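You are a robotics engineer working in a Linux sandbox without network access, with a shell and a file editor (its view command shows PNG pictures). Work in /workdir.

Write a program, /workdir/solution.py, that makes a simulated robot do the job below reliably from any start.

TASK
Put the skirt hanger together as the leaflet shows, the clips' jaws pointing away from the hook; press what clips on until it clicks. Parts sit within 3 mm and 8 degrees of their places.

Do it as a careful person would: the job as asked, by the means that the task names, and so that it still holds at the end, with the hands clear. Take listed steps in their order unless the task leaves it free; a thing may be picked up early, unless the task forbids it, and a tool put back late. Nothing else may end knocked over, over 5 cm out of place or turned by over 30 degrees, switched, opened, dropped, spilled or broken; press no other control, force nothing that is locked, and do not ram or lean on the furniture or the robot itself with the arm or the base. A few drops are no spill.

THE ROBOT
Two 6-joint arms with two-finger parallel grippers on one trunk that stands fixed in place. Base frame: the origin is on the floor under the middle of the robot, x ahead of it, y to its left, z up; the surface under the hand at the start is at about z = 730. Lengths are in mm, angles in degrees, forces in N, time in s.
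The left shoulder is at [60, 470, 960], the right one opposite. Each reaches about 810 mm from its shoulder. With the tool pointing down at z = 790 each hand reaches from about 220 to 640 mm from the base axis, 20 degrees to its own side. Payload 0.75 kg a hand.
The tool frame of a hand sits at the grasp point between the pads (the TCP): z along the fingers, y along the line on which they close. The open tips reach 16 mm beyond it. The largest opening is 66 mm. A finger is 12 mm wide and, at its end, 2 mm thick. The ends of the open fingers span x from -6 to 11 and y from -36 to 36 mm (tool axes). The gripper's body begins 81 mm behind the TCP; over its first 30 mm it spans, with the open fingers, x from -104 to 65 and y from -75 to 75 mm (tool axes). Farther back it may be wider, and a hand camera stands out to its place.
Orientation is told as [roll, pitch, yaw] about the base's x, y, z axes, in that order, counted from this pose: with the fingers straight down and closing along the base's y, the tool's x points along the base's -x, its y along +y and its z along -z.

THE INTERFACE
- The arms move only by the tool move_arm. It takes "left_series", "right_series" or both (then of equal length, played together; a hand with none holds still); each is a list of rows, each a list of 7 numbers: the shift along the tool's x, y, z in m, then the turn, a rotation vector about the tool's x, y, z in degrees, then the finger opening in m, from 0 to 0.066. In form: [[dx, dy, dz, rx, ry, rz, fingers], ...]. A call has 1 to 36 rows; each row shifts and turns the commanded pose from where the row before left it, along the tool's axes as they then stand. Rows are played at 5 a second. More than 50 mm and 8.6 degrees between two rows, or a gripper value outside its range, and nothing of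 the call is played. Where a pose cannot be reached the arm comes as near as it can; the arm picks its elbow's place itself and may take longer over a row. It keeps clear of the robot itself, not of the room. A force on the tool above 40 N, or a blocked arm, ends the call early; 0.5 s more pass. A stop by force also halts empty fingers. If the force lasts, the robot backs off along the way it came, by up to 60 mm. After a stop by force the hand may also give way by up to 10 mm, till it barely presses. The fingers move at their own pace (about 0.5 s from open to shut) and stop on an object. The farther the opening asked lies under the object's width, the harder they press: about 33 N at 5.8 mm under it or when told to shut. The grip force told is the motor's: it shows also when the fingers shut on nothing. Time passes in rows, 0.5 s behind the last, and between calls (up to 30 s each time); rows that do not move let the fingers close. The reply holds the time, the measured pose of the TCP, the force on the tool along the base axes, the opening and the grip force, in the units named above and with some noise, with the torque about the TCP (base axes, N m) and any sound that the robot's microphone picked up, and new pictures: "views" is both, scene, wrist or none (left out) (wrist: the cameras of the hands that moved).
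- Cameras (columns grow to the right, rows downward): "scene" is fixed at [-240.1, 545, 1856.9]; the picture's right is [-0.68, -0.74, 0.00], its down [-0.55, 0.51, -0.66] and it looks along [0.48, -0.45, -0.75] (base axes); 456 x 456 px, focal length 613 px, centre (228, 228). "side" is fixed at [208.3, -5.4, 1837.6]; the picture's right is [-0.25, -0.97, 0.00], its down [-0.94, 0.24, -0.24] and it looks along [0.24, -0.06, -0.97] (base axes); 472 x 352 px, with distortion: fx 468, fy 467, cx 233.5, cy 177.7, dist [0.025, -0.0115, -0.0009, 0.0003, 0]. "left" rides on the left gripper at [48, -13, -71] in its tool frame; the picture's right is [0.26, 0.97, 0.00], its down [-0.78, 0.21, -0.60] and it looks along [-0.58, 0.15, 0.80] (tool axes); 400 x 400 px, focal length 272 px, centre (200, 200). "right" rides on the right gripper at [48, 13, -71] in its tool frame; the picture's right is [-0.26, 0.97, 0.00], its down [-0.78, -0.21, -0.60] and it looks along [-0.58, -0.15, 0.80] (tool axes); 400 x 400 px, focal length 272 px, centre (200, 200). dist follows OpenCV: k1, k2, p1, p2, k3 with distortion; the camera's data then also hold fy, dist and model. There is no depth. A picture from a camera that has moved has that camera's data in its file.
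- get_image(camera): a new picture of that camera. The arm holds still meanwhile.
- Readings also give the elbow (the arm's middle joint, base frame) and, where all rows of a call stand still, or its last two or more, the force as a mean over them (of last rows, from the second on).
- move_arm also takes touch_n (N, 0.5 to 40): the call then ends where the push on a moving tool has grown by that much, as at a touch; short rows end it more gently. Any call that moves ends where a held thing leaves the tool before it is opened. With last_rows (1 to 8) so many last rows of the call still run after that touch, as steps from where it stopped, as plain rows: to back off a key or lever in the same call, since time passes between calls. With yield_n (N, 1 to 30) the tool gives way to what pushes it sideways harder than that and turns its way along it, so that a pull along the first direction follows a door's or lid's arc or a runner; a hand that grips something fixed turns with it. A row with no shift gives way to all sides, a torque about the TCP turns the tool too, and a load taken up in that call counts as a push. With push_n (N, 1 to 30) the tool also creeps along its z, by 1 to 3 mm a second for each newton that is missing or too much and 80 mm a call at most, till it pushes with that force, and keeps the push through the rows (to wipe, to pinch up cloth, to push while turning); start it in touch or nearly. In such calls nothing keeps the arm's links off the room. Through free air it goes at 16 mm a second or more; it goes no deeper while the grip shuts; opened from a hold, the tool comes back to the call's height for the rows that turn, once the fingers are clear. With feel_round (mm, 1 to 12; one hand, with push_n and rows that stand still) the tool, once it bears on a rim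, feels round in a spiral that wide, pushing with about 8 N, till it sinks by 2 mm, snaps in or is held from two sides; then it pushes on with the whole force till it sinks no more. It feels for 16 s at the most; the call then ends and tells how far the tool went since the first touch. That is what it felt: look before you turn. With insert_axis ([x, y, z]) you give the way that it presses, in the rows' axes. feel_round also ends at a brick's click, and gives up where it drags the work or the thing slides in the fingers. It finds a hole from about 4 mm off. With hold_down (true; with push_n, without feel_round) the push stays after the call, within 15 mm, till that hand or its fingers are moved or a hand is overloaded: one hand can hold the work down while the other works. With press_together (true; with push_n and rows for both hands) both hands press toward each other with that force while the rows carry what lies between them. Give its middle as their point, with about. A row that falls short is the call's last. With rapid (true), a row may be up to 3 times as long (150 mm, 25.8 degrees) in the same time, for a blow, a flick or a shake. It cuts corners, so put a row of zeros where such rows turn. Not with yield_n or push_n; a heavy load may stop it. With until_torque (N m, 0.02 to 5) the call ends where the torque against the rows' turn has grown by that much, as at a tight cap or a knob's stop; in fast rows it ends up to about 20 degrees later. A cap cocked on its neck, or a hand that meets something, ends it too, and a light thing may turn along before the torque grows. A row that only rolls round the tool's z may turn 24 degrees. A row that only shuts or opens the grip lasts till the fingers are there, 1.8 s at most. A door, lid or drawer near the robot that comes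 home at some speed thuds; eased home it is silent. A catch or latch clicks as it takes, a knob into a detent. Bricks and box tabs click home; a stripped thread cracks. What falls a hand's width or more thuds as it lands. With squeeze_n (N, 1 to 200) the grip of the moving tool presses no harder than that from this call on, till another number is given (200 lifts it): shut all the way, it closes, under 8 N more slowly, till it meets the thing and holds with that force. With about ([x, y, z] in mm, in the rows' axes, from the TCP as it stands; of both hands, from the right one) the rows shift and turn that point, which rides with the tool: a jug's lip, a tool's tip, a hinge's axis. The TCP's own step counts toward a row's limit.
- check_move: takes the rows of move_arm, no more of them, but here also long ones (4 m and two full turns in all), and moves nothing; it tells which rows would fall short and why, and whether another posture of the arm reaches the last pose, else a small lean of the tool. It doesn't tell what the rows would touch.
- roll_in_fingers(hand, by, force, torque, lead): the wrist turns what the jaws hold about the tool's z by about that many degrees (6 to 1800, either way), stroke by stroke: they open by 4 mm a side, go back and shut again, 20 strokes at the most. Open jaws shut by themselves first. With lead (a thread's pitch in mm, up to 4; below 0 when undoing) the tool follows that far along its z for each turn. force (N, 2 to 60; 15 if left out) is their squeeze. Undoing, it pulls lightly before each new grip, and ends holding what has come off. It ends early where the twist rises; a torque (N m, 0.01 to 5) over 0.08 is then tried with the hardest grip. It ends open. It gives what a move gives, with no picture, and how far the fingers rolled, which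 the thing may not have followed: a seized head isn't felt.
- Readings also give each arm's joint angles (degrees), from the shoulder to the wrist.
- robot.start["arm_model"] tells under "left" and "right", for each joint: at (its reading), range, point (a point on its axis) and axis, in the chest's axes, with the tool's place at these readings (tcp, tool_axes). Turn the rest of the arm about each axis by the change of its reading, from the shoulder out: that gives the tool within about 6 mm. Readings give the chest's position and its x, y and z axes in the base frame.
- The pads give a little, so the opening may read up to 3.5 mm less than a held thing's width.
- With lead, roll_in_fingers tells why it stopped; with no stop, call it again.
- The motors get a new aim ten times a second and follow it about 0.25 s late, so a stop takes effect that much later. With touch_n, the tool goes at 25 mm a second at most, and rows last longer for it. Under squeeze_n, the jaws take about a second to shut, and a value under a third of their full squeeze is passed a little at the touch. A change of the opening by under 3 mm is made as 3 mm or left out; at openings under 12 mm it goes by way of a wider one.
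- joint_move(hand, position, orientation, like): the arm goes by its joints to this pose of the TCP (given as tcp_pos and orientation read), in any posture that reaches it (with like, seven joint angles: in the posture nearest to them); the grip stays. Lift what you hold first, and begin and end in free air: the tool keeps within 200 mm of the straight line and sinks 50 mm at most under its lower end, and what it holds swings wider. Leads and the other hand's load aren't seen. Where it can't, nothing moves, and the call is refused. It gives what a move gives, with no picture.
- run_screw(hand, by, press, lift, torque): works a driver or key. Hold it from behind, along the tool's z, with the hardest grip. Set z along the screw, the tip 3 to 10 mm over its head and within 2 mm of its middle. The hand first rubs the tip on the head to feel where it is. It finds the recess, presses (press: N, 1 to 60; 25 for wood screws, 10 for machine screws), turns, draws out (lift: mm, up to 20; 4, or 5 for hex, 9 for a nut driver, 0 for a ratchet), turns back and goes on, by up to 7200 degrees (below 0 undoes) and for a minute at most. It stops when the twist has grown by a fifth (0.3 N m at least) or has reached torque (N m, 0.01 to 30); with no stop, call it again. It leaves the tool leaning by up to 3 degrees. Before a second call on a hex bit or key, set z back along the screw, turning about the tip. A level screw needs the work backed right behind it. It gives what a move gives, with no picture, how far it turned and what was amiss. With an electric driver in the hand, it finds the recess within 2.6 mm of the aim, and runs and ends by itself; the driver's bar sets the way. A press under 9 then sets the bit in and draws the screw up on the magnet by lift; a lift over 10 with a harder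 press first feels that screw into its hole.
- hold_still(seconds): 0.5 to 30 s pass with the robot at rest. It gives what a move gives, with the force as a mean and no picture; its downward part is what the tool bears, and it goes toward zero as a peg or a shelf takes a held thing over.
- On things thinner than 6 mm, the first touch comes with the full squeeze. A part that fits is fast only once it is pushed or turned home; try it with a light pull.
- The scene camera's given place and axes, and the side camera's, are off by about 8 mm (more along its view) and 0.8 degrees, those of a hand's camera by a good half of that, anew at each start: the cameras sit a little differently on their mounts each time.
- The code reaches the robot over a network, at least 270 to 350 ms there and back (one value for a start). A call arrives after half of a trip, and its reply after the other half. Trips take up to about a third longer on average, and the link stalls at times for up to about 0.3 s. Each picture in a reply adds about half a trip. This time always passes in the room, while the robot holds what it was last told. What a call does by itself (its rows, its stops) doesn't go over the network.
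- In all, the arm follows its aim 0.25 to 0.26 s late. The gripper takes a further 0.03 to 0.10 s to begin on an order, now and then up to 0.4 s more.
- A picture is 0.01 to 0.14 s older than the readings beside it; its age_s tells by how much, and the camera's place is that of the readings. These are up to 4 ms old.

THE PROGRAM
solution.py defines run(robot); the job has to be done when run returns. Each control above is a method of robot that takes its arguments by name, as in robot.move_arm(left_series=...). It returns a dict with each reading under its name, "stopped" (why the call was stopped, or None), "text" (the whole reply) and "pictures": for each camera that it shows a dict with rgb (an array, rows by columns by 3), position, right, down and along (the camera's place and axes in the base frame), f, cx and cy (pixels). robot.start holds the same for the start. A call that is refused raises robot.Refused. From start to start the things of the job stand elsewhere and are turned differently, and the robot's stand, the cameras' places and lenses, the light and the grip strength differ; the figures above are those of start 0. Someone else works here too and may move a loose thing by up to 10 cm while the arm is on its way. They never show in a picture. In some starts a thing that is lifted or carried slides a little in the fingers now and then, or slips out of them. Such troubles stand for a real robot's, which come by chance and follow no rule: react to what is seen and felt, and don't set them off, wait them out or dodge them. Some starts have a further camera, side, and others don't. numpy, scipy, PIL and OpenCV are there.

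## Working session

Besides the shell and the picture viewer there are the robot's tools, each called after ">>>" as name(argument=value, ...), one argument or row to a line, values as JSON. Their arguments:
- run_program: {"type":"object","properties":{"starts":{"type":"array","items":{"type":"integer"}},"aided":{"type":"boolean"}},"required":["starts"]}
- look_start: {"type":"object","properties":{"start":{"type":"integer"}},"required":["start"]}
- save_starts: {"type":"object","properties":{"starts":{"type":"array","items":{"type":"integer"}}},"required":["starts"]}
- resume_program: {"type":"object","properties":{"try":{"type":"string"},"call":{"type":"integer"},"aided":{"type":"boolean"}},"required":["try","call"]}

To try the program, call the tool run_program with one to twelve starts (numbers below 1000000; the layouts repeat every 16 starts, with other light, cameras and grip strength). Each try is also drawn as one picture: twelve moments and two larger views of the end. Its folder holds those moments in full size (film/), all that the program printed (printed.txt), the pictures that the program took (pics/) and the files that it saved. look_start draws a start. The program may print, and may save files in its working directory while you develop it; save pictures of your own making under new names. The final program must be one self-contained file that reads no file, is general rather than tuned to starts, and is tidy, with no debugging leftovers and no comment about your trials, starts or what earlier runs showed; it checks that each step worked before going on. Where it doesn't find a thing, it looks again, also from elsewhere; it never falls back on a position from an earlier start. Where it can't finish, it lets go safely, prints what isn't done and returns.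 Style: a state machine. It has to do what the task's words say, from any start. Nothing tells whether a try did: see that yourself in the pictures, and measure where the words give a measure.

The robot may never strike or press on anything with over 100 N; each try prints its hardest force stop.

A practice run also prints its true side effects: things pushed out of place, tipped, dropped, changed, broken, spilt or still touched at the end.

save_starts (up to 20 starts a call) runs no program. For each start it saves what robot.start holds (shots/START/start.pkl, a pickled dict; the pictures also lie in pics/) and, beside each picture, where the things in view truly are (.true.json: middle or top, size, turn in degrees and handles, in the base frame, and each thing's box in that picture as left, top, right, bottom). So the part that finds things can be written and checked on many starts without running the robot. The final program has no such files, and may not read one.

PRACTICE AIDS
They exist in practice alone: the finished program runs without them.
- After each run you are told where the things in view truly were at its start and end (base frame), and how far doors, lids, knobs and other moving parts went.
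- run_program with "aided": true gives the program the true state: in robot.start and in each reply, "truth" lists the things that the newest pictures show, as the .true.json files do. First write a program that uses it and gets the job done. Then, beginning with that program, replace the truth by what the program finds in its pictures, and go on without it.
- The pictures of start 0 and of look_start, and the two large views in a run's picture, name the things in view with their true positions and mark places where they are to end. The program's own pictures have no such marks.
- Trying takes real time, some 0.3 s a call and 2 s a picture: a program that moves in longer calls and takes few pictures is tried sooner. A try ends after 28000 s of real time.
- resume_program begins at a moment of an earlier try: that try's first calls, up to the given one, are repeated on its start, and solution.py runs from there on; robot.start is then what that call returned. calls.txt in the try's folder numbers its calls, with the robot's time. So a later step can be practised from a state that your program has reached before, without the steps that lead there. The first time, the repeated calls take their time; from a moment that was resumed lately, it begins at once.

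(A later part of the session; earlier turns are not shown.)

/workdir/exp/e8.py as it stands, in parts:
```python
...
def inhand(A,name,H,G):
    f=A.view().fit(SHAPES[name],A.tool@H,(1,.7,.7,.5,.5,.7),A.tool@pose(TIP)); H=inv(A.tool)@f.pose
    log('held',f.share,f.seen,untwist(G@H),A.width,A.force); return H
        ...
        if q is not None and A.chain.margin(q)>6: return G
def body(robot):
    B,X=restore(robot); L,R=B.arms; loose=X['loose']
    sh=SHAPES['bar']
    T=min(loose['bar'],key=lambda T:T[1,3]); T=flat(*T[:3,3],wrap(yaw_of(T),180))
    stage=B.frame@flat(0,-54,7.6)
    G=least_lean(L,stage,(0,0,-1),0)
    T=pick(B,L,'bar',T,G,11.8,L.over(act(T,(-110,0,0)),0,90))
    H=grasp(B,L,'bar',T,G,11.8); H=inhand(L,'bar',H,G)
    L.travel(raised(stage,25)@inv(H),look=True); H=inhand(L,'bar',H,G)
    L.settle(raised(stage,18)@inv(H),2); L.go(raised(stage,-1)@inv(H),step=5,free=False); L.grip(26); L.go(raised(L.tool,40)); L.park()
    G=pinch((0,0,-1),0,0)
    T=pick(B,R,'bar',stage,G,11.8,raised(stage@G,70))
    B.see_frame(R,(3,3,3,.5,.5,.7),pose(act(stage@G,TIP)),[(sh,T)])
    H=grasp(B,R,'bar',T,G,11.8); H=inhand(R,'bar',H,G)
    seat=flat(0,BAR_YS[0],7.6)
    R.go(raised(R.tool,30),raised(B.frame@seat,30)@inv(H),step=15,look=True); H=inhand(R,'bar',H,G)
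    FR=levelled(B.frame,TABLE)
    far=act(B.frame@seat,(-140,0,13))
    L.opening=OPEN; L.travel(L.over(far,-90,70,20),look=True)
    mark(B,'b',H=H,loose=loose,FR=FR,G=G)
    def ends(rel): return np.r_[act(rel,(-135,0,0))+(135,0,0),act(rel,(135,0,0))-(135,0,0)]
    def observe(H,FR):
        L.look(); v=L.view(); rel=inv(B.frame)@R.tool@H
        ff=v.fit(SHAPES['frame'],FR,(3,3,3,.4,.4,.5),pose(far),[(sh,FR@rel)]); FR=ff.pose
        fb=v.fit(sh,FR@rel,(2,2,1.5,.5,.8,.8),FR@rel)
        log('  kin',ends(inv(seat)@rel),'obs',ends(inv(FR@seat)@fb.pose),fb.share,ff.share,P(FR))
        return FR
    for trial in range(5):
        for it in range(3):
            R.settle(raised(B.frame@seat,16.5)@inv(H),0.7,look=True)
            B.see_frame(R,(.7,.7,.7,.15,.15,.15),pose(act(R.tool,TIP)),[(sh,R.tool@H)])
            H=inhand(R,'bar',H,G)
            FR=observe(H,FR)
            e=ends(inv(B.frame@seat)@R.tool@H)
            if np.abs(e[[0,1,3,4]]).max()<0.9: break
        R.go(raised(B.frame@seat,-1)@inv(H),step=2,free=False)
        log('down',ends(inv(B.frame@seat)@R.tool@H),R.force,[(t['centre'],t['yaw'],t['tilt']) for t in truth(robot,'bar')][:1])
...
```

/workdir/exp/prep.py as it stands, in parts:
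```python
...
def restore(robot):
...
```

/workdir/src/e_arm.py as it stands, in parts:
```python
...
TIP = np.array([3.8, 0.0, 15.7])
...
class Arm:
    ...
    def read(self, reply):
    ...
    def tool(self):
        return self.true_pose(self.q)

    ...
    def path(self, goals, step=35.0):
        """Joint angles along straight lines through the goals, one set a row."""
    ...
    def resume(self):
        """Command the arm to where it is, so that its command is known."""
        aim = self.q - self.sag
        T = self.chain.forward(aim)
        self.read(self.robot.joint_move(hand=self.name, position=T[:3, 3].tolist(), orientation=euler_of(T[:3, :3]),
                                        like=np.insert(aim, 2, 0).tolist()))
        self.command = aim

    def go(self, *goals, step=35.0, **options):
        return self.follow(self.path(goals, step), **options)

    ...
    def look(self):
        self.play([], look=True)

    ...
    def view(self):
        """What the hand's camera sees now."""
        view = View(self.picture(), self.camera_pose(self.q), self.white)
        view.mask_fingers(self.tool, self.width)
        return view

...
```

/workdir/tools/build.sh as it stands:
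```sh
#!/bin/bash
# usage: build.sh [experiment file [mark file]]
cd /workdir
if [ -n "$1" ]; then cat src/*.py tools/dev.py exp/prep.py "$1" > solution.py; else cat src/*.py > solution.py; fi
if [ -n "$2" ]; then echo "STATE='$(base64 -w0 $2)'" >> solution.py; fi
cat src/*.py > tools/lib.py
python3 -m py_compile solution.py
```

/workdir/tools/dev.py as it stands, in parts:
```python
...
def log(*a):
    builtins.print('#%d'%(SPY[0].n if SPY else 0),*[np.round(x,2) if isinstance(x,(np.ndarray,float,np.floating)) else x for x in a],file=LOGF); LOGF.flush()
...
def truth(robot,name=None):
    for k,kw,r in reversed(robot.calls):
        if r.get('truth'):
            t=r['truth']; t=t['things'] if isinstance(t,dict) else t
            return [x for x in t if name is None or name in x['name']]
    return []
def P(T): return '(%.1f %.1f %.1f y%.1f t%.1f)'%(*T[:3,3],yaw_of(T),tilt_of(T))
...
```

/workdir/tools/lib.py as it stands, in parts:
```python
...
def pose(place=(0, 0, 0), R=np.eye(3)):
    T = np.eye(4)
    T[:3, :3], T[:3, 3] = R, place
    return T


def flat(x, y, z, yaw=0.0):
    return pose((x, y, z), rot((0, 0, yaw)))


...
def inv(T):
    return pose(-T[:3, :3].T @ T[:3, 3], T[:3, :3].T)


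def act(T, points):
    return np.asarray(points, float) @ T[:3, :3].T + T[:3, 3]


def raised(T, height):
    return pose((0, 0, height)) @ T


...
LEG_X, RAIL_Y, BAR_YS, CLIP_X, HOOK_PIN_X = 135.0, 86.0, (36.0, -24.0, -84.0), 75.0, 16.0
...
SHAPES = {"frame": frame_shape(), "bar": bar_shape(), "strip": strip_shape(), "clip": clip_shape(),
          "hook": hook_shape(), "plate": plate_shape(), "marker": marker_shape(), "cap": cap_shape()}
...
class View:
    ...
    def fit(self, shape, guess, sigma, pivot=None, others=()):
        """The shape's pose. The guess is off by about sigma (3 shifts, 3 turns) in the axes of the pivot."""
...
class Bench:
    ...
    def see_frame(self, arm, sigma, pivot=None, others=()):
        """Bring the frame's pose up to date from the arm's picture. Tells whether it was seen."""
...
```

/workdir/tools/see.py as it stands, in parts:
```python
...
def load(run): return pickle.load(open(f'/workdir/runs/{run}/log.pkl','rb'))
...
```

>>> resume_program(
  try="014_start2",
  call=69,
  aided=true,
)

```text
start 2: the program ran to its end; ended at 319 s after 51 calls; force stops 0; side effects: hanger bar is still touched; picture: runs/015_start2/film.png
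truly, at the start (base frame, mm): hanger frame middle [418.0, -64.0, 741.0], turned -132.0 degrees; clip bar middle [450.0, 180.0, 748.0], turned 0.0 degrees; clip bar middle [450.0, 223.0, 748.0], turned 0.0 degrees; clip bar middle [450.0, 266.0, 748.0], turned 0.0 degrees; side strip middle [450.0, 310.0, 747.0], turned -90.0 degrees; side strip middle [450.0, 356.0, 747.0], turned -90.0 degrees; skirt clip middle [335.0, -321.0, 745.0], turned -86.0 degrees; skirt clip middle [335.0, -394.0, 745.0], turned -95.0 degrees; skirt clip middle [335.0, -470.0, 745.0], turned -88.0 degrees; skirt clip middle [413.0, -321.0, 745.0], turned -86.0 degrees; skirt clip middle [408.0, -394.0, 745.0], turned -27.0 degrees; skirt clip middle [413.0, -470.0, 745.0], turned -88.0 degrees; hanger hook middle [534.0, -340.0, 746.0], turned -90.0 degrees; head plate middle [472.0, -455.0, 739.0], turned -90.0 degrees; size marker middle [523.0, -455.0, 743.0], turned -90.0 degrees; corner cap middle [563.0, -462.0, 742.0], turned -109.0 degrees
truly, at the end (base frame, mm): hanger frame middle [376.0, -70.0, 741.0], turned -89.0 degrees; clip bar middle [409.0, -73.0, 768.0], turned -89.0 degrees; clip bar middle [450.0, 223.0, 748.0], turned 0.0 degrees; clip bar middle [450.0, 266.0, 748.0], turned 0.0 degrees; side strip middle [450.0, 310.0, 747.0], turned -90.0 degrees; side strip middle [450.0, 356.0, 747.0], turned -90.0 degrees; skirt clip middle [335.0, -321.0, 745.0], turned -86.0 degrees; skirt clip middle [335.0, -394.0, 745.0], turned -95.0 degrees; skirt clip middle [335.0, -470.0, 745.0], turned -88.0 degrees; skirt clip middle [413.0, -321.0, 745.0], turned -86.0 degrees; skirt clip middle [408.0, -394.0, 745.0], turned -27.0 degrees; skirt clip middle [413.0,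 -470.0, 745.0], turned -88.0 degrees; hanger hook middle [534.0, -340.0, 746.0], turned -90.0 degrees; head plate middle [472.0, -455.0, 739.0], turned -90.0 degrees; size marker middle [523.0, -455.0, 743.0], turned -90.0 degrees; corner cap middle [563.0, -462.0, 742.0], turned -109.0 degrees
```

```bash
cd /workdir && cat runs/015_start2/out.txt | cut -c1-220; python3 tools/see.py 015_start2 0 14 1 4
```

```text
#3 see frame right 191.92 0.84 [ 0.11 -0.27  0.95  0.03  0.07  0.12]
#3 held 0.97 103.03 [-0.31 -0.38 -0.59  0.08  0.02  0.08] 10.9 [-0.4 -0.9 -4.3]
#4   kin [-1.45  0.59 15.75 -1.45  0.7  14.93] obs [-3.36  1.12 17.59 -3.36  1.08 17.4 ] 0.82 0.79 (370.3 -91.3 729.3 y-89.6 t0.3)
#7 see frame right 190.34 0.84 [-0.29 -0.03  0.13 -0.01  0.08  0.08]
#7 held 0.98 102.32 [-0.5  -0.36 -0.54  0.08  0.01  0.04] 10.9 [ 6.2  8.  -3.9]
#8   kin [ 1.49  0.45 14.93  1.49 -0.5  16.43] obs [ 0.18  0.2  16.55  0.17 -0.39 18.75] 0.81 0.78 (370.6 -91.7 729.1 y-89.6 t0.2)
#11 see frame right 193.33 0.84 [ 0.31 -0.24 -0.22 -0.05 -0.01 -0.01]
#11 held 0.97 101.66 [-0.61 -0.36 -0.58  0.1  -0.06 -0.01] 10.9 [2.8 1.7 0.7]
#12   kin [ 1.95 -1.39 13.65  1.94 -1.07 15.4 ] obs [ 0.84 -1.98 15.02  0.83 -1.29 17.31] 0.81 0.78 (370.8 -91.7 728.9 y-89.6 t0.3)
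#13 down [-1.61  0.55  1.36 -1.62 -1.11 -0.11] [-3.6 -4.   1.1] [([405.0, -79.0, 746.0], -89.0, 1)]
#14   kin [-1.61  0.55  1.36 -1.62 -1.11 -0.11] obs [-0.27 -0.27  4.64 -0.28 -0.75  2.24] 0.82 0.77 (370.3 -87.2 728.8 y-89.8 t0.3)
#15 held 0.99 101.76 [-0.72 -0.34 -0.55  0.11 -0.14 -0.02] 10.9 [ 0.1  0.2 -4.6]
#15 see frame right 188.92 0.85 [-5.27  0.01  0.25 -0.02  0.07 -0.28]
#17 see frame right 190.8 0.84 [-0.12  0.09  0.   -0.06  0.03  0.03]
#17 held 0.99 101.85 [-0.81 -0.35 -0.53  0.13 -0.19 -0.03] 10.9 [-6.2 -6.5  1. ]
#18   kin [ 0.13 -1.55 16.13  0.12  0.33 17.53] obs [-1.74 -1.96 19.5  -1.75  0.36 19.57] 0.82 0.74 (370.4 -86.8 728.6 y-89.9 t0.3)
#21 see frame right 190.71 0.85 [ 0.12 -0.21  0.27  0.02  0.06 -0.01]
#21 held 0.99 101.93 [-0.9  -0.34 -0.55  0.15 -0.29 -0.01] 10.9 [-5.7 -6.9  0.5]
#22   kin [-0.43  0.79 15.78 -0.43  0.4  15.64] obs [-2.39 -0.05 19.84 -2.4   0.21 17.58] 0.79 0.74 (370.7 -87.3 728.3 y-89.9 t0.3)
#23 down [-3.39  3.1  11.63 -3.4   2.63  8.7 ] [-1.9 -3.7 14.7] [([408.0, -73.0, 756.0], -89.0, 0)]
#24   kin [-3.39  3.1  11.63 -3.4   2.63  8.7 ] obs [-4.56  2.75 12.11 -4.57  2.26 14.28] 0.85 0.82 (370.6 -86.5 728.8 y-89.9 t0.3)
#25 held 0.96 107.31 [-0.86 -0.38 -0.67  0.17 -0.52 -0.33] 10.9 [ 7.1  7.2 -3.1]
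#25 see frame right 190.17 0.85 [-0.38  0.23 -0.07 -0.03  0.02  0.04]
#28 see frame right 189.41 0.84 [-0.07  0.16 -0.01  0.01  0.05 -0.02]
#28 held 0.97 104.78 [-0.39 -0.33 -0.47  0.18 -0.78 -0.27] 10.9 [ 6.3  7.1 -4.6]
#29   kin [-1.15  0.28 18.99 -1.15  1.39 19.07] obs [-4.85 -0.77 23.71 -4.86  1.69 22.17] 0.88 0.75 (370.1 -86.4 728.8 y-89.9 t0.3)
#32 see frame right 189.75 0.84 [ 0.21 -0.19  0.07 -0.05 -0.04 -0.01]
#32 held 0.96 105.58 [-0.45 -0.33 -0.42  0.19 -0.85 -0.26] 10.9 [ 6.4  7.4 -4.7]
#33   kin [-1.03  0.98 16.8  -1.03  1.74 16.53] obs [-2.92  0.14 19.72 -2.93  2.24 19.19] 0.81 0.76 (370.5 -86.6 728.8 y-89.9 t0.3)
#34 see frame right 191.83 0.86 [-0.14  0.18 -0.02  0.02  0.01  0.03]
#34 held 0.98 106.52 [-0.6  -0.31 -0.4   0.2  -1.04 -0.19] 10.9 [ 6.6  8.4 -4.5]
#35   kin [ 0.37 -0.35 16.35  0.37  0.54 17.06] obs [-1.01 -1.07 19.41 -1.01  0.84 19.12] 0.82 0.76 (370.6 -86.6 728.8 y-89.9 t0.3)
#36 down [-0.91  3.07  2.28 -0.91  3.47  2.01] [-1.7 -1.6  1.9] [([409.0, -74.0, 747.0], -89.0, 0)]
#37   kin [-0.91  3.07  2.28 -0.91  3.47  2.01] obs [0.25 0.42 4.71 0.25 0.12 4.51] 0.82 0.74 (373.3 -82.7 728.8 y-89.7 t0.3)
#38 held 0.98 107.92 [-0.61 -0.3  -0.36  0.23 -1.25 -0.25] 10.9 [ 5.5  5.1 -2.9]
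#38 see frame right 188.91 0.83 [-3.69  1.64 -0.08 -0.02  0.03  0.19]
#41 see frame right 189.67 0.84 [ 0.23  0.02  0.14 -0.04 -0.05  0.09]
#41 held 0.96 108.67 [-0.76 -0.31 -0.44  0.27 -1.41 -0.21] 10.9 [ 7.4  6.7 -3.7]
#42   kin [ 0.05 -0.76 15.03  0.04  0.25 17.27] obs [-1.3  -1.74 18.12 -1.31  0.02 19.38] 0.8 0.76 (372.8 -83.3 728.6 y-89.6 t0.3)
#43 down [0.4  1.33 3.68 0.4  1.35 4.51] [-0.4 -0.3  8.2] [([409.0, -72.0, 750.0], -89.0, 3)]
#44   kin [0.4  1.33 3.68 0.4  1.35 4.51] obs [ 0.79 -1.72  7.58  0.77 -0.9   4.22] 0.64 0.78 (375.4 -80.3 728.5 y-89.8 t0.3)
#45 held 0.94 103.4 [-1.98 -0.27 -0.23  0.19 -0.69  0.18] 10.9 [ 3.9  4.8 -3.7]
#45 see frame right 191.11 0.85 [-1.84  1.55  0.12  0.01  0.01 -0.34]
#47 see frame right 192.14 0.85 [-0.32 -0.08 -0.28  0.01  0.06  0.02]
#47 held 0.96 101.95 [-2.75 -0.27 -0.23  0.17 -0.35  0.13] 10.9 [-5.1 -6.5  1.4]
#48   kin [-0.67  0.61 17.2  -0.68 -0.44 16.84] obs [-1.65  0.52 25.6  -1.83 -1.71 16.05] 0.83 0.77 (374.3 -81.4 728.8 y-89.8 t0.3)
#49 down [-4.59  3.29 12.24 -4.61  3.09  9.1 ] [-6.6 -7.2 13.5] [([412.0, -67.0, 756.0], -89.0, 0)]
#50   kin [-4.59  3.29 12.24 -4.61  3.09  9.1 ] obs [-3.08  0.29 14.51 -3.08 -0.9  14.62] 0.87 0.8 (377.0 -78.3 728.4 y-90.0 t0.3)
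#51 held 0.94 109.28 [-2.27 -0.35 -0.44  0.21 -0.8  -0.41] 10.9 [ 4.5  5.5 -4.8]
#51 see frame right 190.21 0.84 [-2.89  2.82  0.33 -0.04 -0.02  0.01]
7 views
```

View /workdir/v/m.png

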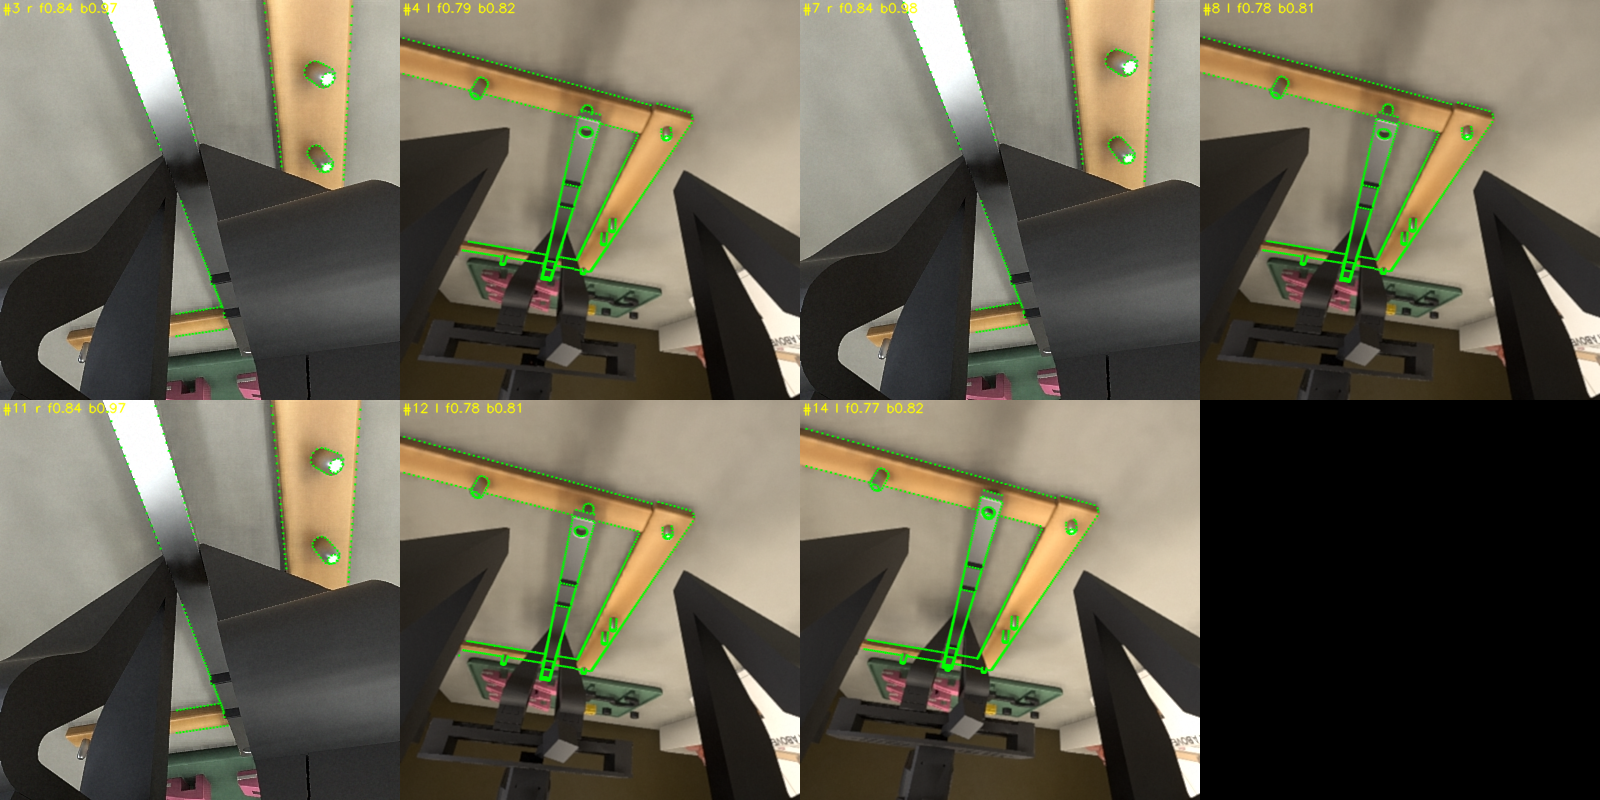

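```bash
cd /workdir && cat > /tmp/a.py <<'E'
import sys; sys.path.insert(0,'/workdir/tools')
from see import *
calls,D,V,F=load(sys.argv[1])
for d in D:
    if d['arm']!=(sys.argv[2] if len(sys.argv)>2 else 'right'): continue
    print('#%d'%d['n'],'rows',d['rows'],'move',d['goal']-d['q0'],'err',d['q']-d['goal'],'cmd-q',d['command']-d['q'],'miss',d['miss'],'' if d['free'] else 'contact')
    print('        sag',d['sag'],'slack',d['slack'])
print(D[-1]['q'])
E
python3 /tmp/a.py 015_start2
```

```text
#1 rows 2 move [ 0.13  1.09  0.39  0.01 -1.55 -0.14] err [ 0.16  0.05  0.22  0.08 -0.13 -0.02] cmd-q [ 0.11 -0.46 -0.3   0.04  0.12 -0.14] miss [-1.91  0.32 -1.37] 
        sag [ 0.07  1.15  0.74 -0.07 -0.18 -0.03] slack [0.21 0.7  0.49 0.2  0.09 0.3 ]
#2 rows 1 move [-0.16 -0.05 -0.22 -0.08  0.13  0.02] err [ 0.01  0.1   0.08  0.18 -0.13 -0.32] cmd-q [-0.29 -0.51 -1.31 -0.05  0.11  0.15] miss [-0.73  0.12 -1.28] 
        sag [ 0.08  1.15  0.78 -0.07 -0.18 -0.03] slack [0.21 0.7  0.51 0.2  0.09 0.3 ]
#3 rows 1 move [-0.01 -0.1  -0.08 -0.18  0.13  0.32] err [-0.01  0.09 -0.23  0.08  0.13 -0.08] cmd-q [-0.27 -1.95 -1.06  0.05 -0.14  0.41] miss [0.38 0.61 0.2 ] 
        sag [ 0.08  1.2   0.66 -0.07 -0.18 -0.07] slack [0.21 0.73 0.44 0.2  0.09 0.32]
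#5 rows 1 move [ 0.01 -0.32  0.37 -0.17  0.05  0.12] err [-0.02  0.16 -0.51  0.34  0.23 -0.13] cmd-q [-0.26 -2.09  0.28 -0.11 -0.43  0.42] miss [0.64 1.89 0.83] 
        sag [ 0.08  1.28  0.41 -0.07 -0.18 -0.07] slack [0.21 0.78 0.59 0.2  0.09 0.32]
#6 rows 1 move [ 0.02 -0.16  0.51 -0.34 -0.23  0.13] err [-0.04  0.08  0.01  0.03  0.24  0.12] cmd-q [-0.24 -2.13  0.17 -0.15 -0.15  0.17] miss [-0.62 -1.01 -0.71] 
        sag [ 0.08  1.32  0.42 -0.06 -0.05 -0.07] slack [0.21 0.8  0.59 0.2  0.16 0.32]
#7 rows 1 move [ 0.04 -0.08 -0.01 -0.03 -0.24 -0.12] err [-0.01 -0.02  0.21 -0.24 -0.06  0.19] cmd-q [-0.26 -2.09 -0.04  0.12 -0.05  0.1 ] miss [-0.11 -1.34 -0.74] 
        sag [ 0.08  1.3   0.42 -0.06 -0.08 -0.07] slack [0.21 0.79 0.59 0.2  0.14 0.32]
#9 rows 1 move [-0.   -0.01 -0.17  0.32 -0.01 -0.37] err [-0.04 -0.22  0.01  0.17  0.09  0.07] cmd-q [-0.22 -1.86 -1.01  0.09 -0.13 -0.32] miss [0.15 0.37 1.95] 
        sag [ 0.08  1.3   0.42  0.03 -0.08 -0.04] slack [0.21 0.79 0.59 0.15 0.14 0.34]
#10 rows 1 move [ 0.04  0.22 -0.01 -0.17 -0.09 -0.07] err [-0.03 -0.01 -0.29  0.36  0.16 -0.32] cmd-q [ 0.16 -0.5  -0.72 -0.09 -0.2   0.06] miss [0.27 1.48 1.35] 
        sag [ 0.06  1.3   0.42  0.03 -0.08 -0.04] slack [0.22 0.8  0.59 0.15 0.14 0.34]
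#11 rows 1 move [ 0.03  0.01  0.29 -0.36 -0.16  0.32] err [-0.02 -0.03  0.56 -0.12 -0.21 -0.06] cmd-q [ 0.15 -0.48 -0.39 -0.06  0.17  0.44] miss [-1.41 -2.34 -2.18] 
        sag [ 0.06  1.3   0.7  -0.03 -0.08 -0.06] slack [0.22 0.8  0.42 0.12 0.14 0.36]
#13 rows 8 move [-0.04  1.95 -0.41  0.25 -1.86 -0.11] err [ 0.11 -0.23  0.11  0.11 -0.22  0.4 ] cmd-q [ 0.08 -0.27 -1.24  0.04  0.16  0.14] miss [-0.35  1.54  1.61] contact
        sag [ 0.06  1.3   0.7  -0.03 -0.08 -0.06] slack [0.22 0.8  0.42 0.12 0.14 0.36]
#15 rows 8 move [-0.11 -2.34 -0.14 -0.12  2.83 -0.38] err [-0.01 -0.12  0.09  0.35  0.11 -0.37] cmd-q [-0.28 -1.97 -1.21 -0.19  0.12  0.07] miss [-1.06  0.27  0.69] contact
        sag [ 0.06  1.3   0.7  -0.03 -0.08 -0.06] slack [0.22 0.8  0.42 0.12 0.14 0.36]
#16 rows 1 move [ 0.33  1.28 -1.21 -0.2  -0.23  0.88] err [ 0.07 -0.24  0.29 -0.15 -0.36  0.32] cmd-q [ 0.09 -0.26 -1.41  0.16  0.3   0.1 ] miss [0.03 0.34 0.91] 
        sag [ 0.1   1.18  0.84 -0.03 -0.26  0.1 ] slack [0.2  0.87 0.51 0.12 0.04 0.27]
#17 rows 1 move [-0.07  0.24 -0.29  0.15  0.36 -0.32] err [ 0.01  0.1  -0.26  0.02  0.48 -0.44] cmd-q [-0.32 -0.41 -1.09 -0.01 -0.18  0.08] miss [-0.4  -0.13  0.29] 
        sag [ 0.11  1.23  0.71 -0.03 -0.02 -0.12] slack [0.2  0.84 0.43 0.12 0.04 0.13]
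#19 rows 1 move [-0.07 -0.08  0.23  0.11 -0.48  0.27] err [ 0.06 -0.27  0.23 -0.25 -0.13  0.01] cmd-q [-0.37 -1.8  -0.5   0.12  0.1   0.25] miss [ 0.08 -0.17  1.39] 
        sag [ 0.14  1.09  0.82 -0.03 -0.08 -0.12] slack [0.22 0.76 0.36 0.12 0.04 0.13]
#20 rows 1 move [-0.06  0.27 -0.23  0.25  0.13 -0.01] err [-0.08 -0.05  0.23  0.01 -0.3  -0.08] cmd-q [-0.28 -0.29 -1.42  0.14  0.27  0.33] miss [ 0.34 -0.65 -0.6 ] 
        sag [ 0.1   1.07  0.94 -0.03 -0.08 -0.12] slack [0.2  0.77 0.43 0.11 0.04 0.13]
#21 rows 1 move [ 0.08  0.05 -0.23 -0.01  0.3   0.08] err [-0.05 -0.01  0.14  0.08 -0.32  0.01] cmd-q [ 0.15 -0.32 -1.51  0.06  0.45  0.24] miss [ 0.36  0.05 -0.51] 
        sag [ 0.07  1.07  1.01 -0.03 -0.24 -0.12] slack [0.21 0.77 0.48 0.11 0.14 0.13]
#23 rows 9 move [ 0.01  1.81  0.12  0.06 -1.86 -0.12] err [-0.01 -1.01 -0.47  0.06  0.69  0.08] cmd-q [ 0.15  0.71 -0.06 -0.05 -0.59  0.29] miss [ 2.73  3.16 11.14] contact
        sag [ 0.07  1.07  1.01 -0.03 -0.24 -0.12] slack [0.21 0.77 0.48 0.11 0.14 0.13]
#25 rows 5 move [ 0.01 -1.55  0.44 -0.08  1.9  -0.04] err [ 0.04  0.1   0.03  0.03 -0.28  0.3 ] cmd-q [ 0.1  -1.94 -0.56  0.    0.66  0.02] miss [-0.01  0.64 -1.01] contact
        sag [ 0.07  1.07  1.01 -0.03 -0.24 -0.12] slack [0.21 0.77 0.48 0.11 0.14 0.13]
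#26 rows 1 move [-0.12  0.48  0.04  0.22 -0.53 -0.87] err [ 0.09  0.41  0.03 -0.15  0.13  0.29] cmd-q [-0.38 -0.71 -0.63  0.29 -0.03 -0.3 ] miss [-1.67 -1.24 -3.83] 
        sag [ 0.12  1.28  1.01 -0.1  -0.18  0.03] slack [0.24 0.65 0.48 0.16 0.18 0.22]
#27 rows 1 move [-0.09 -0.41 -0.03  0.15 -0.13 -0.29] err [-0.07  0.22 -0.14  0.11  0.41 -0.1 ] cmd-q [-0.3  -2.15 -0.46  0.03 -0.31 -0.14] miss [-0.69 -1.11 -1.34] 
        sag [ 0.09  1.39  1.01 -0.1  -0.18 -0.03] slack [0.22 0.72 0.48 0.16 0.18 0.19]
#28 rows 1 move [ 0.07 -0.22  0.14 -0.11 -0.41  0.1 ] err [ 0.05 -0.21 -0.09 -0.03 -0.12 -0.09] cmd-q [ 0.09 -1.89 -0.45  0.17  0.11 -0.15] miss [0.89 1.45 2.33] 
        sag [ 0.11  1.28  0.97 -0.1  -0.24 -0.03] slack [0.21 0.65 0.5  0.16 0.14 0.19]
#30 rows 1 move [-0.11  0.17  0.22  0.29 -0.2  -0.03] err [ 0.07 -0.25  0.28  0.23  0.03 -0.1 ] cmd-q [-0.39 -0.38 -0.74  0.02  0.28 -0.02] miss [-1.67  0.16  1.  ] 
        sag [ 0.15  1.15  1.11  0.02 -0.24 -0.03] slack [0.23 0.73 0.42 0.09 0.14 0.19]
#31 rows 1 move [-0.07  0.25 -0.28 -0.23 -0.03  0.1 ] err [ 0.01  0.11 -0.37 -0.02  0.26 -0.12] cmd-q [-0.39 -0.54 -1.15 -0.08  0.05 -0.  ] miss [0.66 0.82 0.68] 
        sag [ 0.15  1.21  0.92  0.01 -0.24 -0.03] slack [0.24 0.69 0.31 0.08 0.14 0.19]
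#32 rows 1 move [-0.01 -0.11  0.37  0.02 -0.26  0.12] err [-0.01  0.07 -0.18 -0.12 -0.1  -0.09] cmd-q [-0.37 -1.97 -0.44  0.01  0.19 -0.04] miss [1.15 0.61 0.15] 
        sag [ 0.15  1.25  0.83  0.01 -0.29 -0.03] slack [0.24 0.71 0.36 0.08 0.11 0.19]
#34 rows 1 move [-0.02 -0.12  0.27  0.19  0.07  0.04] err [ 0.04 -0.24  0.44 -0.28 -0.49  0.02] cmd-q [-0.38 -1.72 -0.91  0.1   0.62 -0.1 ] miss [ 0.2  -0.51  0.16] 
        sag [ 0.15  1.13  1.05  0.01 -0.29 -0.03] slack [0.24 0.64 0.23 0.08 0.11 0.19]
#36 rows 9 move [-0.11  2.14 -0.29  0.48 -1.7  -0.22] err [-0.13 -0.01 -0.7  -0.21  0.48 -0.09] cmd-q [-0.25 -0.47 -0.58  0.28 -0.31 -0.07] miss [3.21 0.88 3.14] contact
        sag [ 0.15  1.13  1.05  0.01 -0.29 -0.03] slack [0.24 0.64 0.23 0.08 0.11 0.19]
#38 rows 7 move [ 0.13 -2.56  0.67  0.16  2.11  0.17] err [-0.12  0.23 -0.55  0.15  0.21 -0.2 ] cmd-q [ 0.2  -2.   -0.27 -0.04  0.19 -0.04] miss [1.74 1.   0.4 ] contact
        sag [ 0.15  1.13  1.05  0.01 -0.29 -0.03] slack [0.24 0.64 0.23 0.08 0.11 0.19]
#39 rows 1 move [ 0.19  0.98 -0.61  0.09 -0.41 -0.11] err [-0.05 -0.39  0.59 -0.1  -0.58  0.05] cmd-q [ 0.13 -0.09 -1.87 -0.02  0.76  0.02] miss [ 0.33 -0.77  0.9 ] 
        sag [ 0.13  0.93  1.35  0.01 -0.58 -0.03] slack [0.25 0.76 0.41 0.08 0.04 0.19]
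#40 rows 1 move [ 0.05  0.39 -0.59  0.1   0.58 -0.05] err [-0.04  0.07 -0.22 -0.08  0.19  0.04] cmd-q [ 0.16 -0.24 -1.54 -0.04  0.43  0.02] miss [ 0.75 -0.07  0.35] 
        sag [ 0.11  0.96  1.24  0.01 -0.48 -0.03] slack [0.26 0.74 0.34 0.08 0.04 0.19]
#41 rows 1 move [ 0.04 -0.07  0.22  0.08 -0.19 -0.04] err [ 0.08  0.11 -0.2  -0.31  0.36 -0.01] cmd-q [ 0.07 -1.82 -0.69  0.19  0.27  0.08] miss [-0.14 -0.38 -0.13] 
        sag [ 0.15  1.02  1.14  0.01 -0.48 -0.03] slack [0.24 0.78 0.4  0.08 0.04 0.19]
#43 rows 9 move [-0.17  1.78  0.29  0.51 -2.35 -0.28] err [-0.06 -0.44 -0.27 -0.24  0.77  0.09] cmd-q [-0.32  0.19 -0.46  0.32 -0.33 -0.25] miss [ 1.32 -0.37  5.11] contact
        sag [ 0.15  1.02  1.14  0.01 -0.48 -0.03] slack [0.24 0.78 0.4  0.08 0.04 0.19]
#45 rows 6 move [ 0.06 -2.11  0.24  0.19  1.81  0.02] err [-0.09  0.27 -0.3   0.07  0.58 -0.25] cmd-q [ 0.18 -2.06 -0.44  0.06 -0.05 -0.01] miss [-0.28 -1.16 -1.08] contact
        sag [ 0.15  1.02  1.14  0.01 -0.48 -0.03] slack [0.24 0.78 0.4  0.08 0.04 0.19]
#46 rows 1 move [ 0.23  0.86 -0.73 -0.72 -0.23  1.47] err [-0.15 -0.   -0.05 -0.18  0.18  0.1 ] cmd-q [ 0.23 -0.24 -1.49  0.09  0.26  0.12] miss [ 1.16 -1.46  0.25] 
        sag [ 0.08  1.02  1.11 -0.08 -0.39  0.02] slack [0.28 0.78 0.39 0.06 0.1  0.16]
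#47 rows 1 move [ 0.15  0.    0.05  0.18 -0.18 -0.1 ] err [ 0.07  0.07 -0.2  -0.19  0.25  0.32] cmd-q [ 0.14 -0.32 -1.34  0.1   0.19 -0.11] miss [0.02 0.14 0.24] 
        sag [ 0.11  1.02  1.11 -0.08 -0.39  0.02] slack [0.26 0.78 0.39 0.06 0.1  0.16]
#49 rows 10 move [-0.01  1.96  0.07 -0.04 -1.97 -0.24] err [ 0.05 -0.88 -0.82  0.07  0.86  0.07] cmd-q [ 0.1   0.63 -0.59  0.07 -0.56 -0.25] miss [ 3.07  4.34 11.62] contact
        sag [ 0.11  1.02  1.11 -0.08 -0.39  0.02] slack [0.26 0.78 0.39 0.06 0.1  0.16]
#51 rows 5 move [-0.05 -1.66  0.8  -0.1   1.7  -0.02] err [-0.18 -0.1  -0.01  0.26  0.18 -0.29] cmd-q [-0.19 -1.7  -0.71 -0.09  0.31  0.06] miss [ 0.45 -0.75  0.92] contact
        sag [ 0.11  1.02  1.11 -0.08 -0.39  0.02] slack [0.26 0.78 0.39 0.06 0.1  0.16]
[ 48.58  46.16  73.54   0.84  57.82 138.52]
```

```bash
cd /workdir && cat > /tmp/b.py <<'E'
import sys; sys.path.insert(0,'/workdir/tools')
from see import *
calls,D,V,F=load(sys.argv[1])
for i,(k,kw,r) in enumerate(calls[:24]):
    print(i,k,list(kw)[:2],r['time'],'L',r['left_tcp_pos'],r['left_orientation'],r['left_joint angles'],'R',r['right_tcp_pos'],r['right_orientation'],r['right_joint angles'])
print(calls[3][2]['text'])
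print({k:v for k,v in calls[3][2]['pictures']['right'].items() if k!='rgb'})
E
python3 /tmp/b.py 015_start2
```

```text
0 start [] 234.4 L [408.5, 88.8, 811.5] [-1.4, -15.8, -93.6] [42.5, 37.4, 0.0, 84.5, 17.2, 50.4, -61.4] R [404.8, -80.6, 780.7] [1.6, 1.6, -90.4] [48.6, 44.7, 0.0, 75.5, -0.1, 57.5, 139.0]
1 move_arm ['right_series', 'views'] 236.1 L [408.8, 88.5, 811.6] [-1.4, -15.9, -93.6] [42.5, 37.4, 0.0, 84.4, 17.2, 50.4, -61.4] R [401.6, -79.9, 767.8] [1.5, 1.6, -90.0] [48.8, 45.8, 0.0, 76.2, -0.1, 55.8, 138.8]
2 move_arm ['right_series', 'views'] 237.6 L [408.9, 88.1, 811.5] [-1.3, -15.9, -93.6] [42.5, 37.4, 0.0, 84.4, 17.2, 50.4, -61.4] R [402.8, -80.1, 767.9] [1.5, 1.7, -89.9] [48.7, 45.9, 0.0, 76.1, 0.1, 55.7, 138.5]
3 move_arm ['right_series', 'views'] 239.0 L [408.9, 87.9, 811.5] [-1.3, -15.9, -93.6] [42.5, 37.5, 0.0, 84.4, 17.2, 50.4, -61.4] R [403.9, -79.6, 769.4] [1.6, 1.7, -90.1] [48.7, 45.8, 0.0, 75.8, -0.1, 56.0, 138.8]
4 move_arm ['left_series', 'views'] 240.2 L [409.0, 87.7, 811.6] [-1.3, -15.9, -93.7] [42.6, 37.5, 0.0, 84.4, 17.2, 50.4, -61.4] R [404.2, -79.3, 769.9] [1.7, 1.8, -90.1] [48.7, 45.8, 0.0, 75.8, -0.1, 56.0, 138.8]
5 move_arm ['right_series', 'views'] 241.8 L [409.0, 87.5, 811.6] [-1.3, -16.0, -93.7] [42.6, 37.5, 0.0, 84.3, 17.2, 50.3, -61.4] R [403.9, -79.1, 771.4] [1.5, 1.8, -90.2] [48.6, 45.6, 0.0, 75.8, 0.1, 56.2, 138.8]
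6 move_arm ['right_series', 'views'] 243.2 L [409.0, 87.3, 811.5] [-1.3, -16.0, -93.7] [42.6, 37.5, 0.0, 84.3, 17.2, 50.3, -61.4] R [402.7, -82.0, 769.8] [1.4, 1.3, -90.3] [48.6, 45.6, 0.0, 76.2, -0.3, 56.3, 139.1]
7 move_arm ['right_series', 'views'] 244.6 L [409.0, 87.2, 811.5] [-1.3, -16.0, -93.7] [42.6, 37.5, 0.0, 84.3, 17.2, 50.3, -61.4] R [403.2, -82.3, 769.8] [1.7, 1.3, -90.2] [48.6, 45.5, 0.0, 76.4, -0.5, 56.0, 139.1]
8 move_arm ['left_series', 'views'] 245.9 L [409.0, 87.0, 811.5] [-1.3, -16.0, -93.7] [42.6, 37.5, 0.0, 84.3, 17.2, 50.3, -61.4] R [403.2, -82.4, 770.0] [1.7, 1.3, -90.2] [48.6, 45.4, 0.0, 76.5, -0.5, 56.0, 139.1]
9 move_arm ['right_series', 'views'] 247.4 L [408.9, 87.0, 811.4] [-1.3, -16.0, -93.7] [42.6, 37.5, 0.0, 84.2, 17.2, 50.3, -61.5] R [403.4, -80.5, 772.6] [1.6, 1.8, -90.2] [48.6, 45.3, 0.0, 76.2, 0.0, 56.2, 138.8]
10 move_arm ['right_series', 'views'] 248.8 L [408.9, 86.9, 811.3] [-1.2, -16.0, -93.8] [42.6, 37.6, 0.0, 84.2, 17.2, 50.3, -61.5] R [403.5, -79.4, 772.0] [1.5, 1.9, -89.9] [48.6, 45.4, 0.0, 76.0, 0.2, 56.1, 138.4]
11 move_arm ['right_series', 'views'] 250.2 L [408.9, 86.7, 811.3] [-1.2, -16.0, -93.8] [42.7, 37.6, 0.0, 84.2, 17.2, 50.3, -61.5] R [401.9, -83.2, 768.4] [1.5, 1.3, -89.9] [48.6, 45.5, 0.0, 76.7, -0.3, 55.7, 138.6]
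12 move_arm ['left_series', 'views'] 251.5 L [408.9, 86.6, 811.3] [-1.2, -16.0, -93.8] [42.7, 37.6, 0.0, 84.2, 17.2, 50.3, -61.5] R [401.7, -83.4, 768.1] [1.5, 1.3, -89.9] [48.6, 45.5, 0.0, 76.8, -0.3, 55.7, 138.7]
13 move_arm ['right_series'] 254.4 L [408.8, 86.5, 811.2] [-1.2, -16.0, -93.8] [42.7, 37.6, 0.0, 84.2, 17.2, 50.3, -61.5] R [402.7, -79.7, 754.5] [1.7, 2.0, -90.3] [48.7, 47.2, 0.0, 76.5, 0.1, 53.7, 139.0]
14 move_arm ['left_series', 'views'] 255.5 L [408.6, 86.4, 811.1] [-1.2, -16.0, -93.8] [42.7, 37.6, 0.0, 84.2, 17.2, 50.3, -61.5] R [402.7, -79.7, 754.4] [1.7, 2.0, -90.3] [48.7, 47.2, 0.0, 76.5, 0.1, 53.7, 139.0]
15 move_arm ['right_series', 'views'] 258.4 L [408.5, 86.2, 811.0] [-1.2, -16.0, -93.8] [42.7, 37.6, 0.0, 84.1, 17.2, 50.3, -61.5] R [402.0, -81.1, 776.6] [1.3, 1.8, -89.8] [48.6, 44.7, 0.0, 76.4, 0.3, 56.6, 138.2]
16 move_arm ['right_series', 'views'] 259.9 L [408.5, 86.2, 811.0] [-1.2, -16.0, -93.9] [42.7, 37.6, 0.0, 84.1, 17.2, 50.3, -61.5] R [402.9, -76.0, 771.6] [1.8, 2.0, -90.4] [49.0, 45.7, 0.0, 75.5, 0.0, 56.1, 139.4]
17 move_arm ['right_series', 'views'] 261.3 L [408.4, 86.1, 810.9] [-1.2, -16.0, -93.9] [42.7, 37.7, 0.0, 84.1, 17.2, 50.3, -61.5] R [402.5, -76.5, 770.9] [1.3, 1.6, -89.8] [48.9, 46.0, 0.0, 75.1, 0.1, 56.8, 138.7]
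18 move_arm ['left_series', 'views'] 262.5 L [408.4, 86.0, 810.9] [-1.2, -16.0, -93.9] [42.7, 37.7, 0.0, 84.1, 17.2, 50.3, -61.5] R [402.7, -76.4, 770.9] [1.4, 1.6, -89.8] [48.9, 46.0, 0.0, 75.0, 0.1, 56.8, 138.7]
19 move_arm ['right_series', 'views'] 264.0 L [408.4, 86.0, 810.8] [-1.2, -16.0, -93.9] [42.7, 37.7, 0.0, 84.1, 17.2, 50.3, -61.5] R [403.1, -76.5, 772.0] [1.7, 1.9, -90.0] [48.9, 45.7, 0.0, 75.4, 0.1, 56.2, 138.8]
20 move_arm ['right_series', 'views'] 265.4 L [408.3, 85.9, 810.8] [-1.2, -16.0, -93.9] [42.7, 37.7, 0.0, 84.1, 17.2, 50.3, -61.5] R [403.4, -77.0, 770.0] [1.5, 2.0, -90.2] [48.8, 45.9, 0.0, 75.5, 0.3, 56.1, 138.8]
21 move_arm ['right_series', 'views'] 266.9 L [408.3, 85.9, 810.7] [-1.2, -16.0, -93.9] [42.7, 37.7, 0.0, 84.1, 17.2, 50.3, -61.5] R [403.4, -76.3, 770.1] [1.5, 2.1, -90.3] [48.8, 46.1, 0.0, 75.2, 0.3, 56.1, 138.8]
22 move_arm ['left_series', 'views'] 268.2 L [408.2, 85.8, 810.8] [-1.2, -16.0, -93.9] [42.8, 37.7, 0.0, 84.1, 17.2, 50.3, -61.5] R [403.5, -76.1, 770.1] [1.5, 2.1, -90.3] [48.8, 46.1, 0.0, 75.2, 0.4, 56.1, 138.8]
23 move_arm ['right_series'] 271.3 L [408.2, 85.8, 810.6] [-1.2, -16.0, -93.9] [42.8, 37.7, 0.0, 84.1, 17.2, 50.3, -61.5] R [405.5, -73.4, 764.6] [1.9, 2.7, -90.3] [48.8, 46.8, 0.0, 75.0, 0.4, 54.9, 138.9]
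time: 239.0
left_tcp_pos: [408.9, 87.9, 811.5]
left_orientation: [-1.3, -15.9, -93.6]
left_ft_force: [-3.7, 3.5, 2.0]
left_moment: [0.1, 0.09, 0.02]
left_grip_width: 66.0
left_grasp_force: 0.0
left_joint angles: [42.5, 37.5, 0.0, 84.4, 17.2, 50.4, -61.4]
left_elbow: [229.1, 315.0, 1162.3]
right_tcp_pos: [403.9, -79.6, 769.4]
right_orientation: [1.6, 1.7, -90.1]
right_ft_force: [-0.4, -0.9, -4.3]
right_moment: [0.09, -0.02, 0.01]
right_grip_width: 10.9
right_grasp_force: 29.2
right_joint angles: [48.7, 45.8, 0.0, 75.8, -0.1, 56.0, 138.8]
right_elbow: [229.9, -277.1, 1126.0]
right joints allow a turn about the tool's z of: [30.0, -310.0]
chest position: [-0.0, 0.1, 960.1]
chest axes: [[1.0, 0.0, 0.0], [0.0, 1.0, 0.0], [0.0, 0.0, 1.0]]
{'position': array([414.7, -33.7, 842.2]), 'right': array([ 0.97, -0.26,  0.02]), 'down': array([-0.22, -0.79,  0.57]), 'along': array([-0.13, -0.55, -0.82]), 'f': 272.0, 'cx': 200.0, 'cy': 200.0, 'age_s': 0.033}
```

```bash
cd /workdir && python3 - <<'E'
e=open('exp/e8.py').read()
head=e[:e.index('def body')]
open('exp/e10.py','w').write(head+"""def body(robot):
    B,X=restore(robot); L,R=B.arms; loose=X['loose']; H,FR,G=X['H'],X['FR'],X['G']
    sh=SHAPES['bar']; seat=flat(0,BAR_YS[0],7.6); far=act(B.frame@seat,(-140,0,13))
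    def ends(rel): return np.r_[act(rel,(-135,0,0))+(135,0,0),act(rel,(135,0,0))-(135,0,0)]
    def observe(H,FR):
        L.look(); v=L.view(); rel=inv(B.frame)@R.tool@H
        ff=v.fit(SHAPES['frame'],FR,(3,3,3,.4,.4,.5),pose(far),[(sh,FR@rel)]); FR=ff.pose
        fb=v.fit(sh,FR@rel,(2,2,1.5,.5,.8,.8),FR@rel)
        log('  kin',ends(inv(seat)@rel),'obs',ends(inv(FR@seat)@fb.pose),fb.share,ff.share,P(FR),[(t['centre'],t['yaw'],t['tilt']) for t in truth(robot,'bar')][:1])
        return FR
    for off,kw in [((0,0),dict(push_n=4)),((2,0),dict(push_n=10,feel_round=4)),((0,2.2),dict(push_n=10,feel_round=4)),((-2,-1.5),dict(push_n=10,feel_round=4)),((1.5,-2),dict(push_n=5,feel_round=4)),((0,0),dict(push_n=4))]:
        for it in range(3):
            goal=B.frame@seat@pose((off[0]+1.5,off[1],15))
            R.go(raised(goal,8)@inv(H)); R.go(goal@inv(H),step=4,look=True)
            B.see_frame(R,(.7,.7,.7,.15,.15,.15),pose(act(R.tool,TIP)),[(sh,R.tool@H)])
            H=inhand(R,'bar',H,G)
            e=ends(inv(B.frame@seat@pose((off[0]+1.5,off[1],15)))@R.tool@H)
            if np.abs(e[[0,1,3,4]]).max()<1: break
        FR=observe(H,FR)
        t0=R.reply['time']; T0=R.tool
        R.read(robot.move_arm(right_series=[[0,0,0,0,0,0,0]]*15,**kw))
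        log('PUSH',off,kw,R.reply['time']-t0,(R.tool-T0)[:3,3],R.force,R.reply['text'].split('chest axes')[1][60:])
        FR=observe(H,FR)
        T0=R.tool
        R.read(robot.move_arm(right_series=[[0,0,-0.004,0,0,0,0]]*7))
        log('lift',(R.tool-T0)[:3,3])
        R.resume(); R.look(); H=inhand(R,'bar',H,G)
        B.see_frame(R,(3,3,.7,.15,.15,1),pose(act(R.tool,TIP)),[(sh,R.tool@H)])
""")
E
tools/build.sh exp/e10.py runs/014_start2/mark_b.pkl
```

```text
(no output)
```

>>> resume_program(
  try="014_start2",
  call=69,
  aided=true,
)

```text
start 2: the program ran to its end; ended at 397 s after 64 calls; force stops 0; side effects: hanger bar is still touched; picture: runs/016_start2/film.png
truly, at the start (base frame, mm): hanger frame middle [418.0, -64.0, 741.0], turned -132.0 degrees; clip bar middle [450.0, 180.0, 748.0], turned 0.0 degrees; clip bar middle [450.0, 223.0, 748.0], turned 0.0 degrees; clip bar middle [450.0, 266.0, 748.0], turned 0.0 degrees; side strip middle [450.0, 310.0, 747.0], turned -90.0 degrees; side strip middle [450.0, 356.0, 747.0], turned -90.0 degrees; skirt clip middle [335.0, -321.0, 745.0], turned -86.0 degrees; skirt clip middle [335.0, -394.0, 745.0], turned -95.0 degrees; skirt clip middle [335.0, -470.0, 745.0], turned -88.0 degrees; skirt clip middle [413.0, -321.0, 745.0], turned -86.0 degrees; skirt clip middle [408.0, -394.0, 745.0], turned -27.0 degrees; skirt clip middle [413.0, -470.0, 745.0], turned -88.0 degrees; hanger hook middle [534.0, -340.0, 746.0], turned -90.0 degrees; head plate middle [472.0, -455.0, 739.0], turned -90.0 degrees; size marker middle [523.0, -455.0, 743.0], turned -90.0 degrees; corner cap middle [563.0, -462.0, 742.0], turned -109.0 degrees
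truly, at the end (base frame, mm): hanger frame middle [375.0, -102.0, 741.0], turned -87.0 degrees; clip bar middle [407.0, -101.0, 770.0], turned -86.0 degrees; clip bar middle [450.0, 223.0, 748.0], turned 0.0 degrees; clip bar middle [450.0, 266.0, 748.0], turned 0.0 degrees; side strip middle [450.0, 310.0, 747.0], turned -90.0 degrees; side strip middle [450.0, 356.0, 747.0], turned -90.0 degrees; skirt clip middle [335.0, -321.0, 745.0], turned -86.0 degrees; skirt clip middle [335.0, -394.0, 745.0], turned -95.0 degrees; skirt clip middle [335.0, -470.0, 745.0], turned -88.0 degrees; skirt clip middle [413.0, -321.0, 745.0], turned -86.0 degrees; skirt clip middle [408.0, -394.0, 745.0], turned -27.0 degrees; skirt clip middle [413.0, -470.0, 745.0], turned -88.0 degrees; hanger hook middle [534.0, -340.0, 746.0], turned -90.0 degrees; head plate middle [472.0, -455.0, 739.0], turned -90.0 degrees; size marker middle [523.0, -455.0, 743.0], turned -90.0 degrees; corner cap middle [563.0, -462.0, 742.0], turned -109.0 degrees
```

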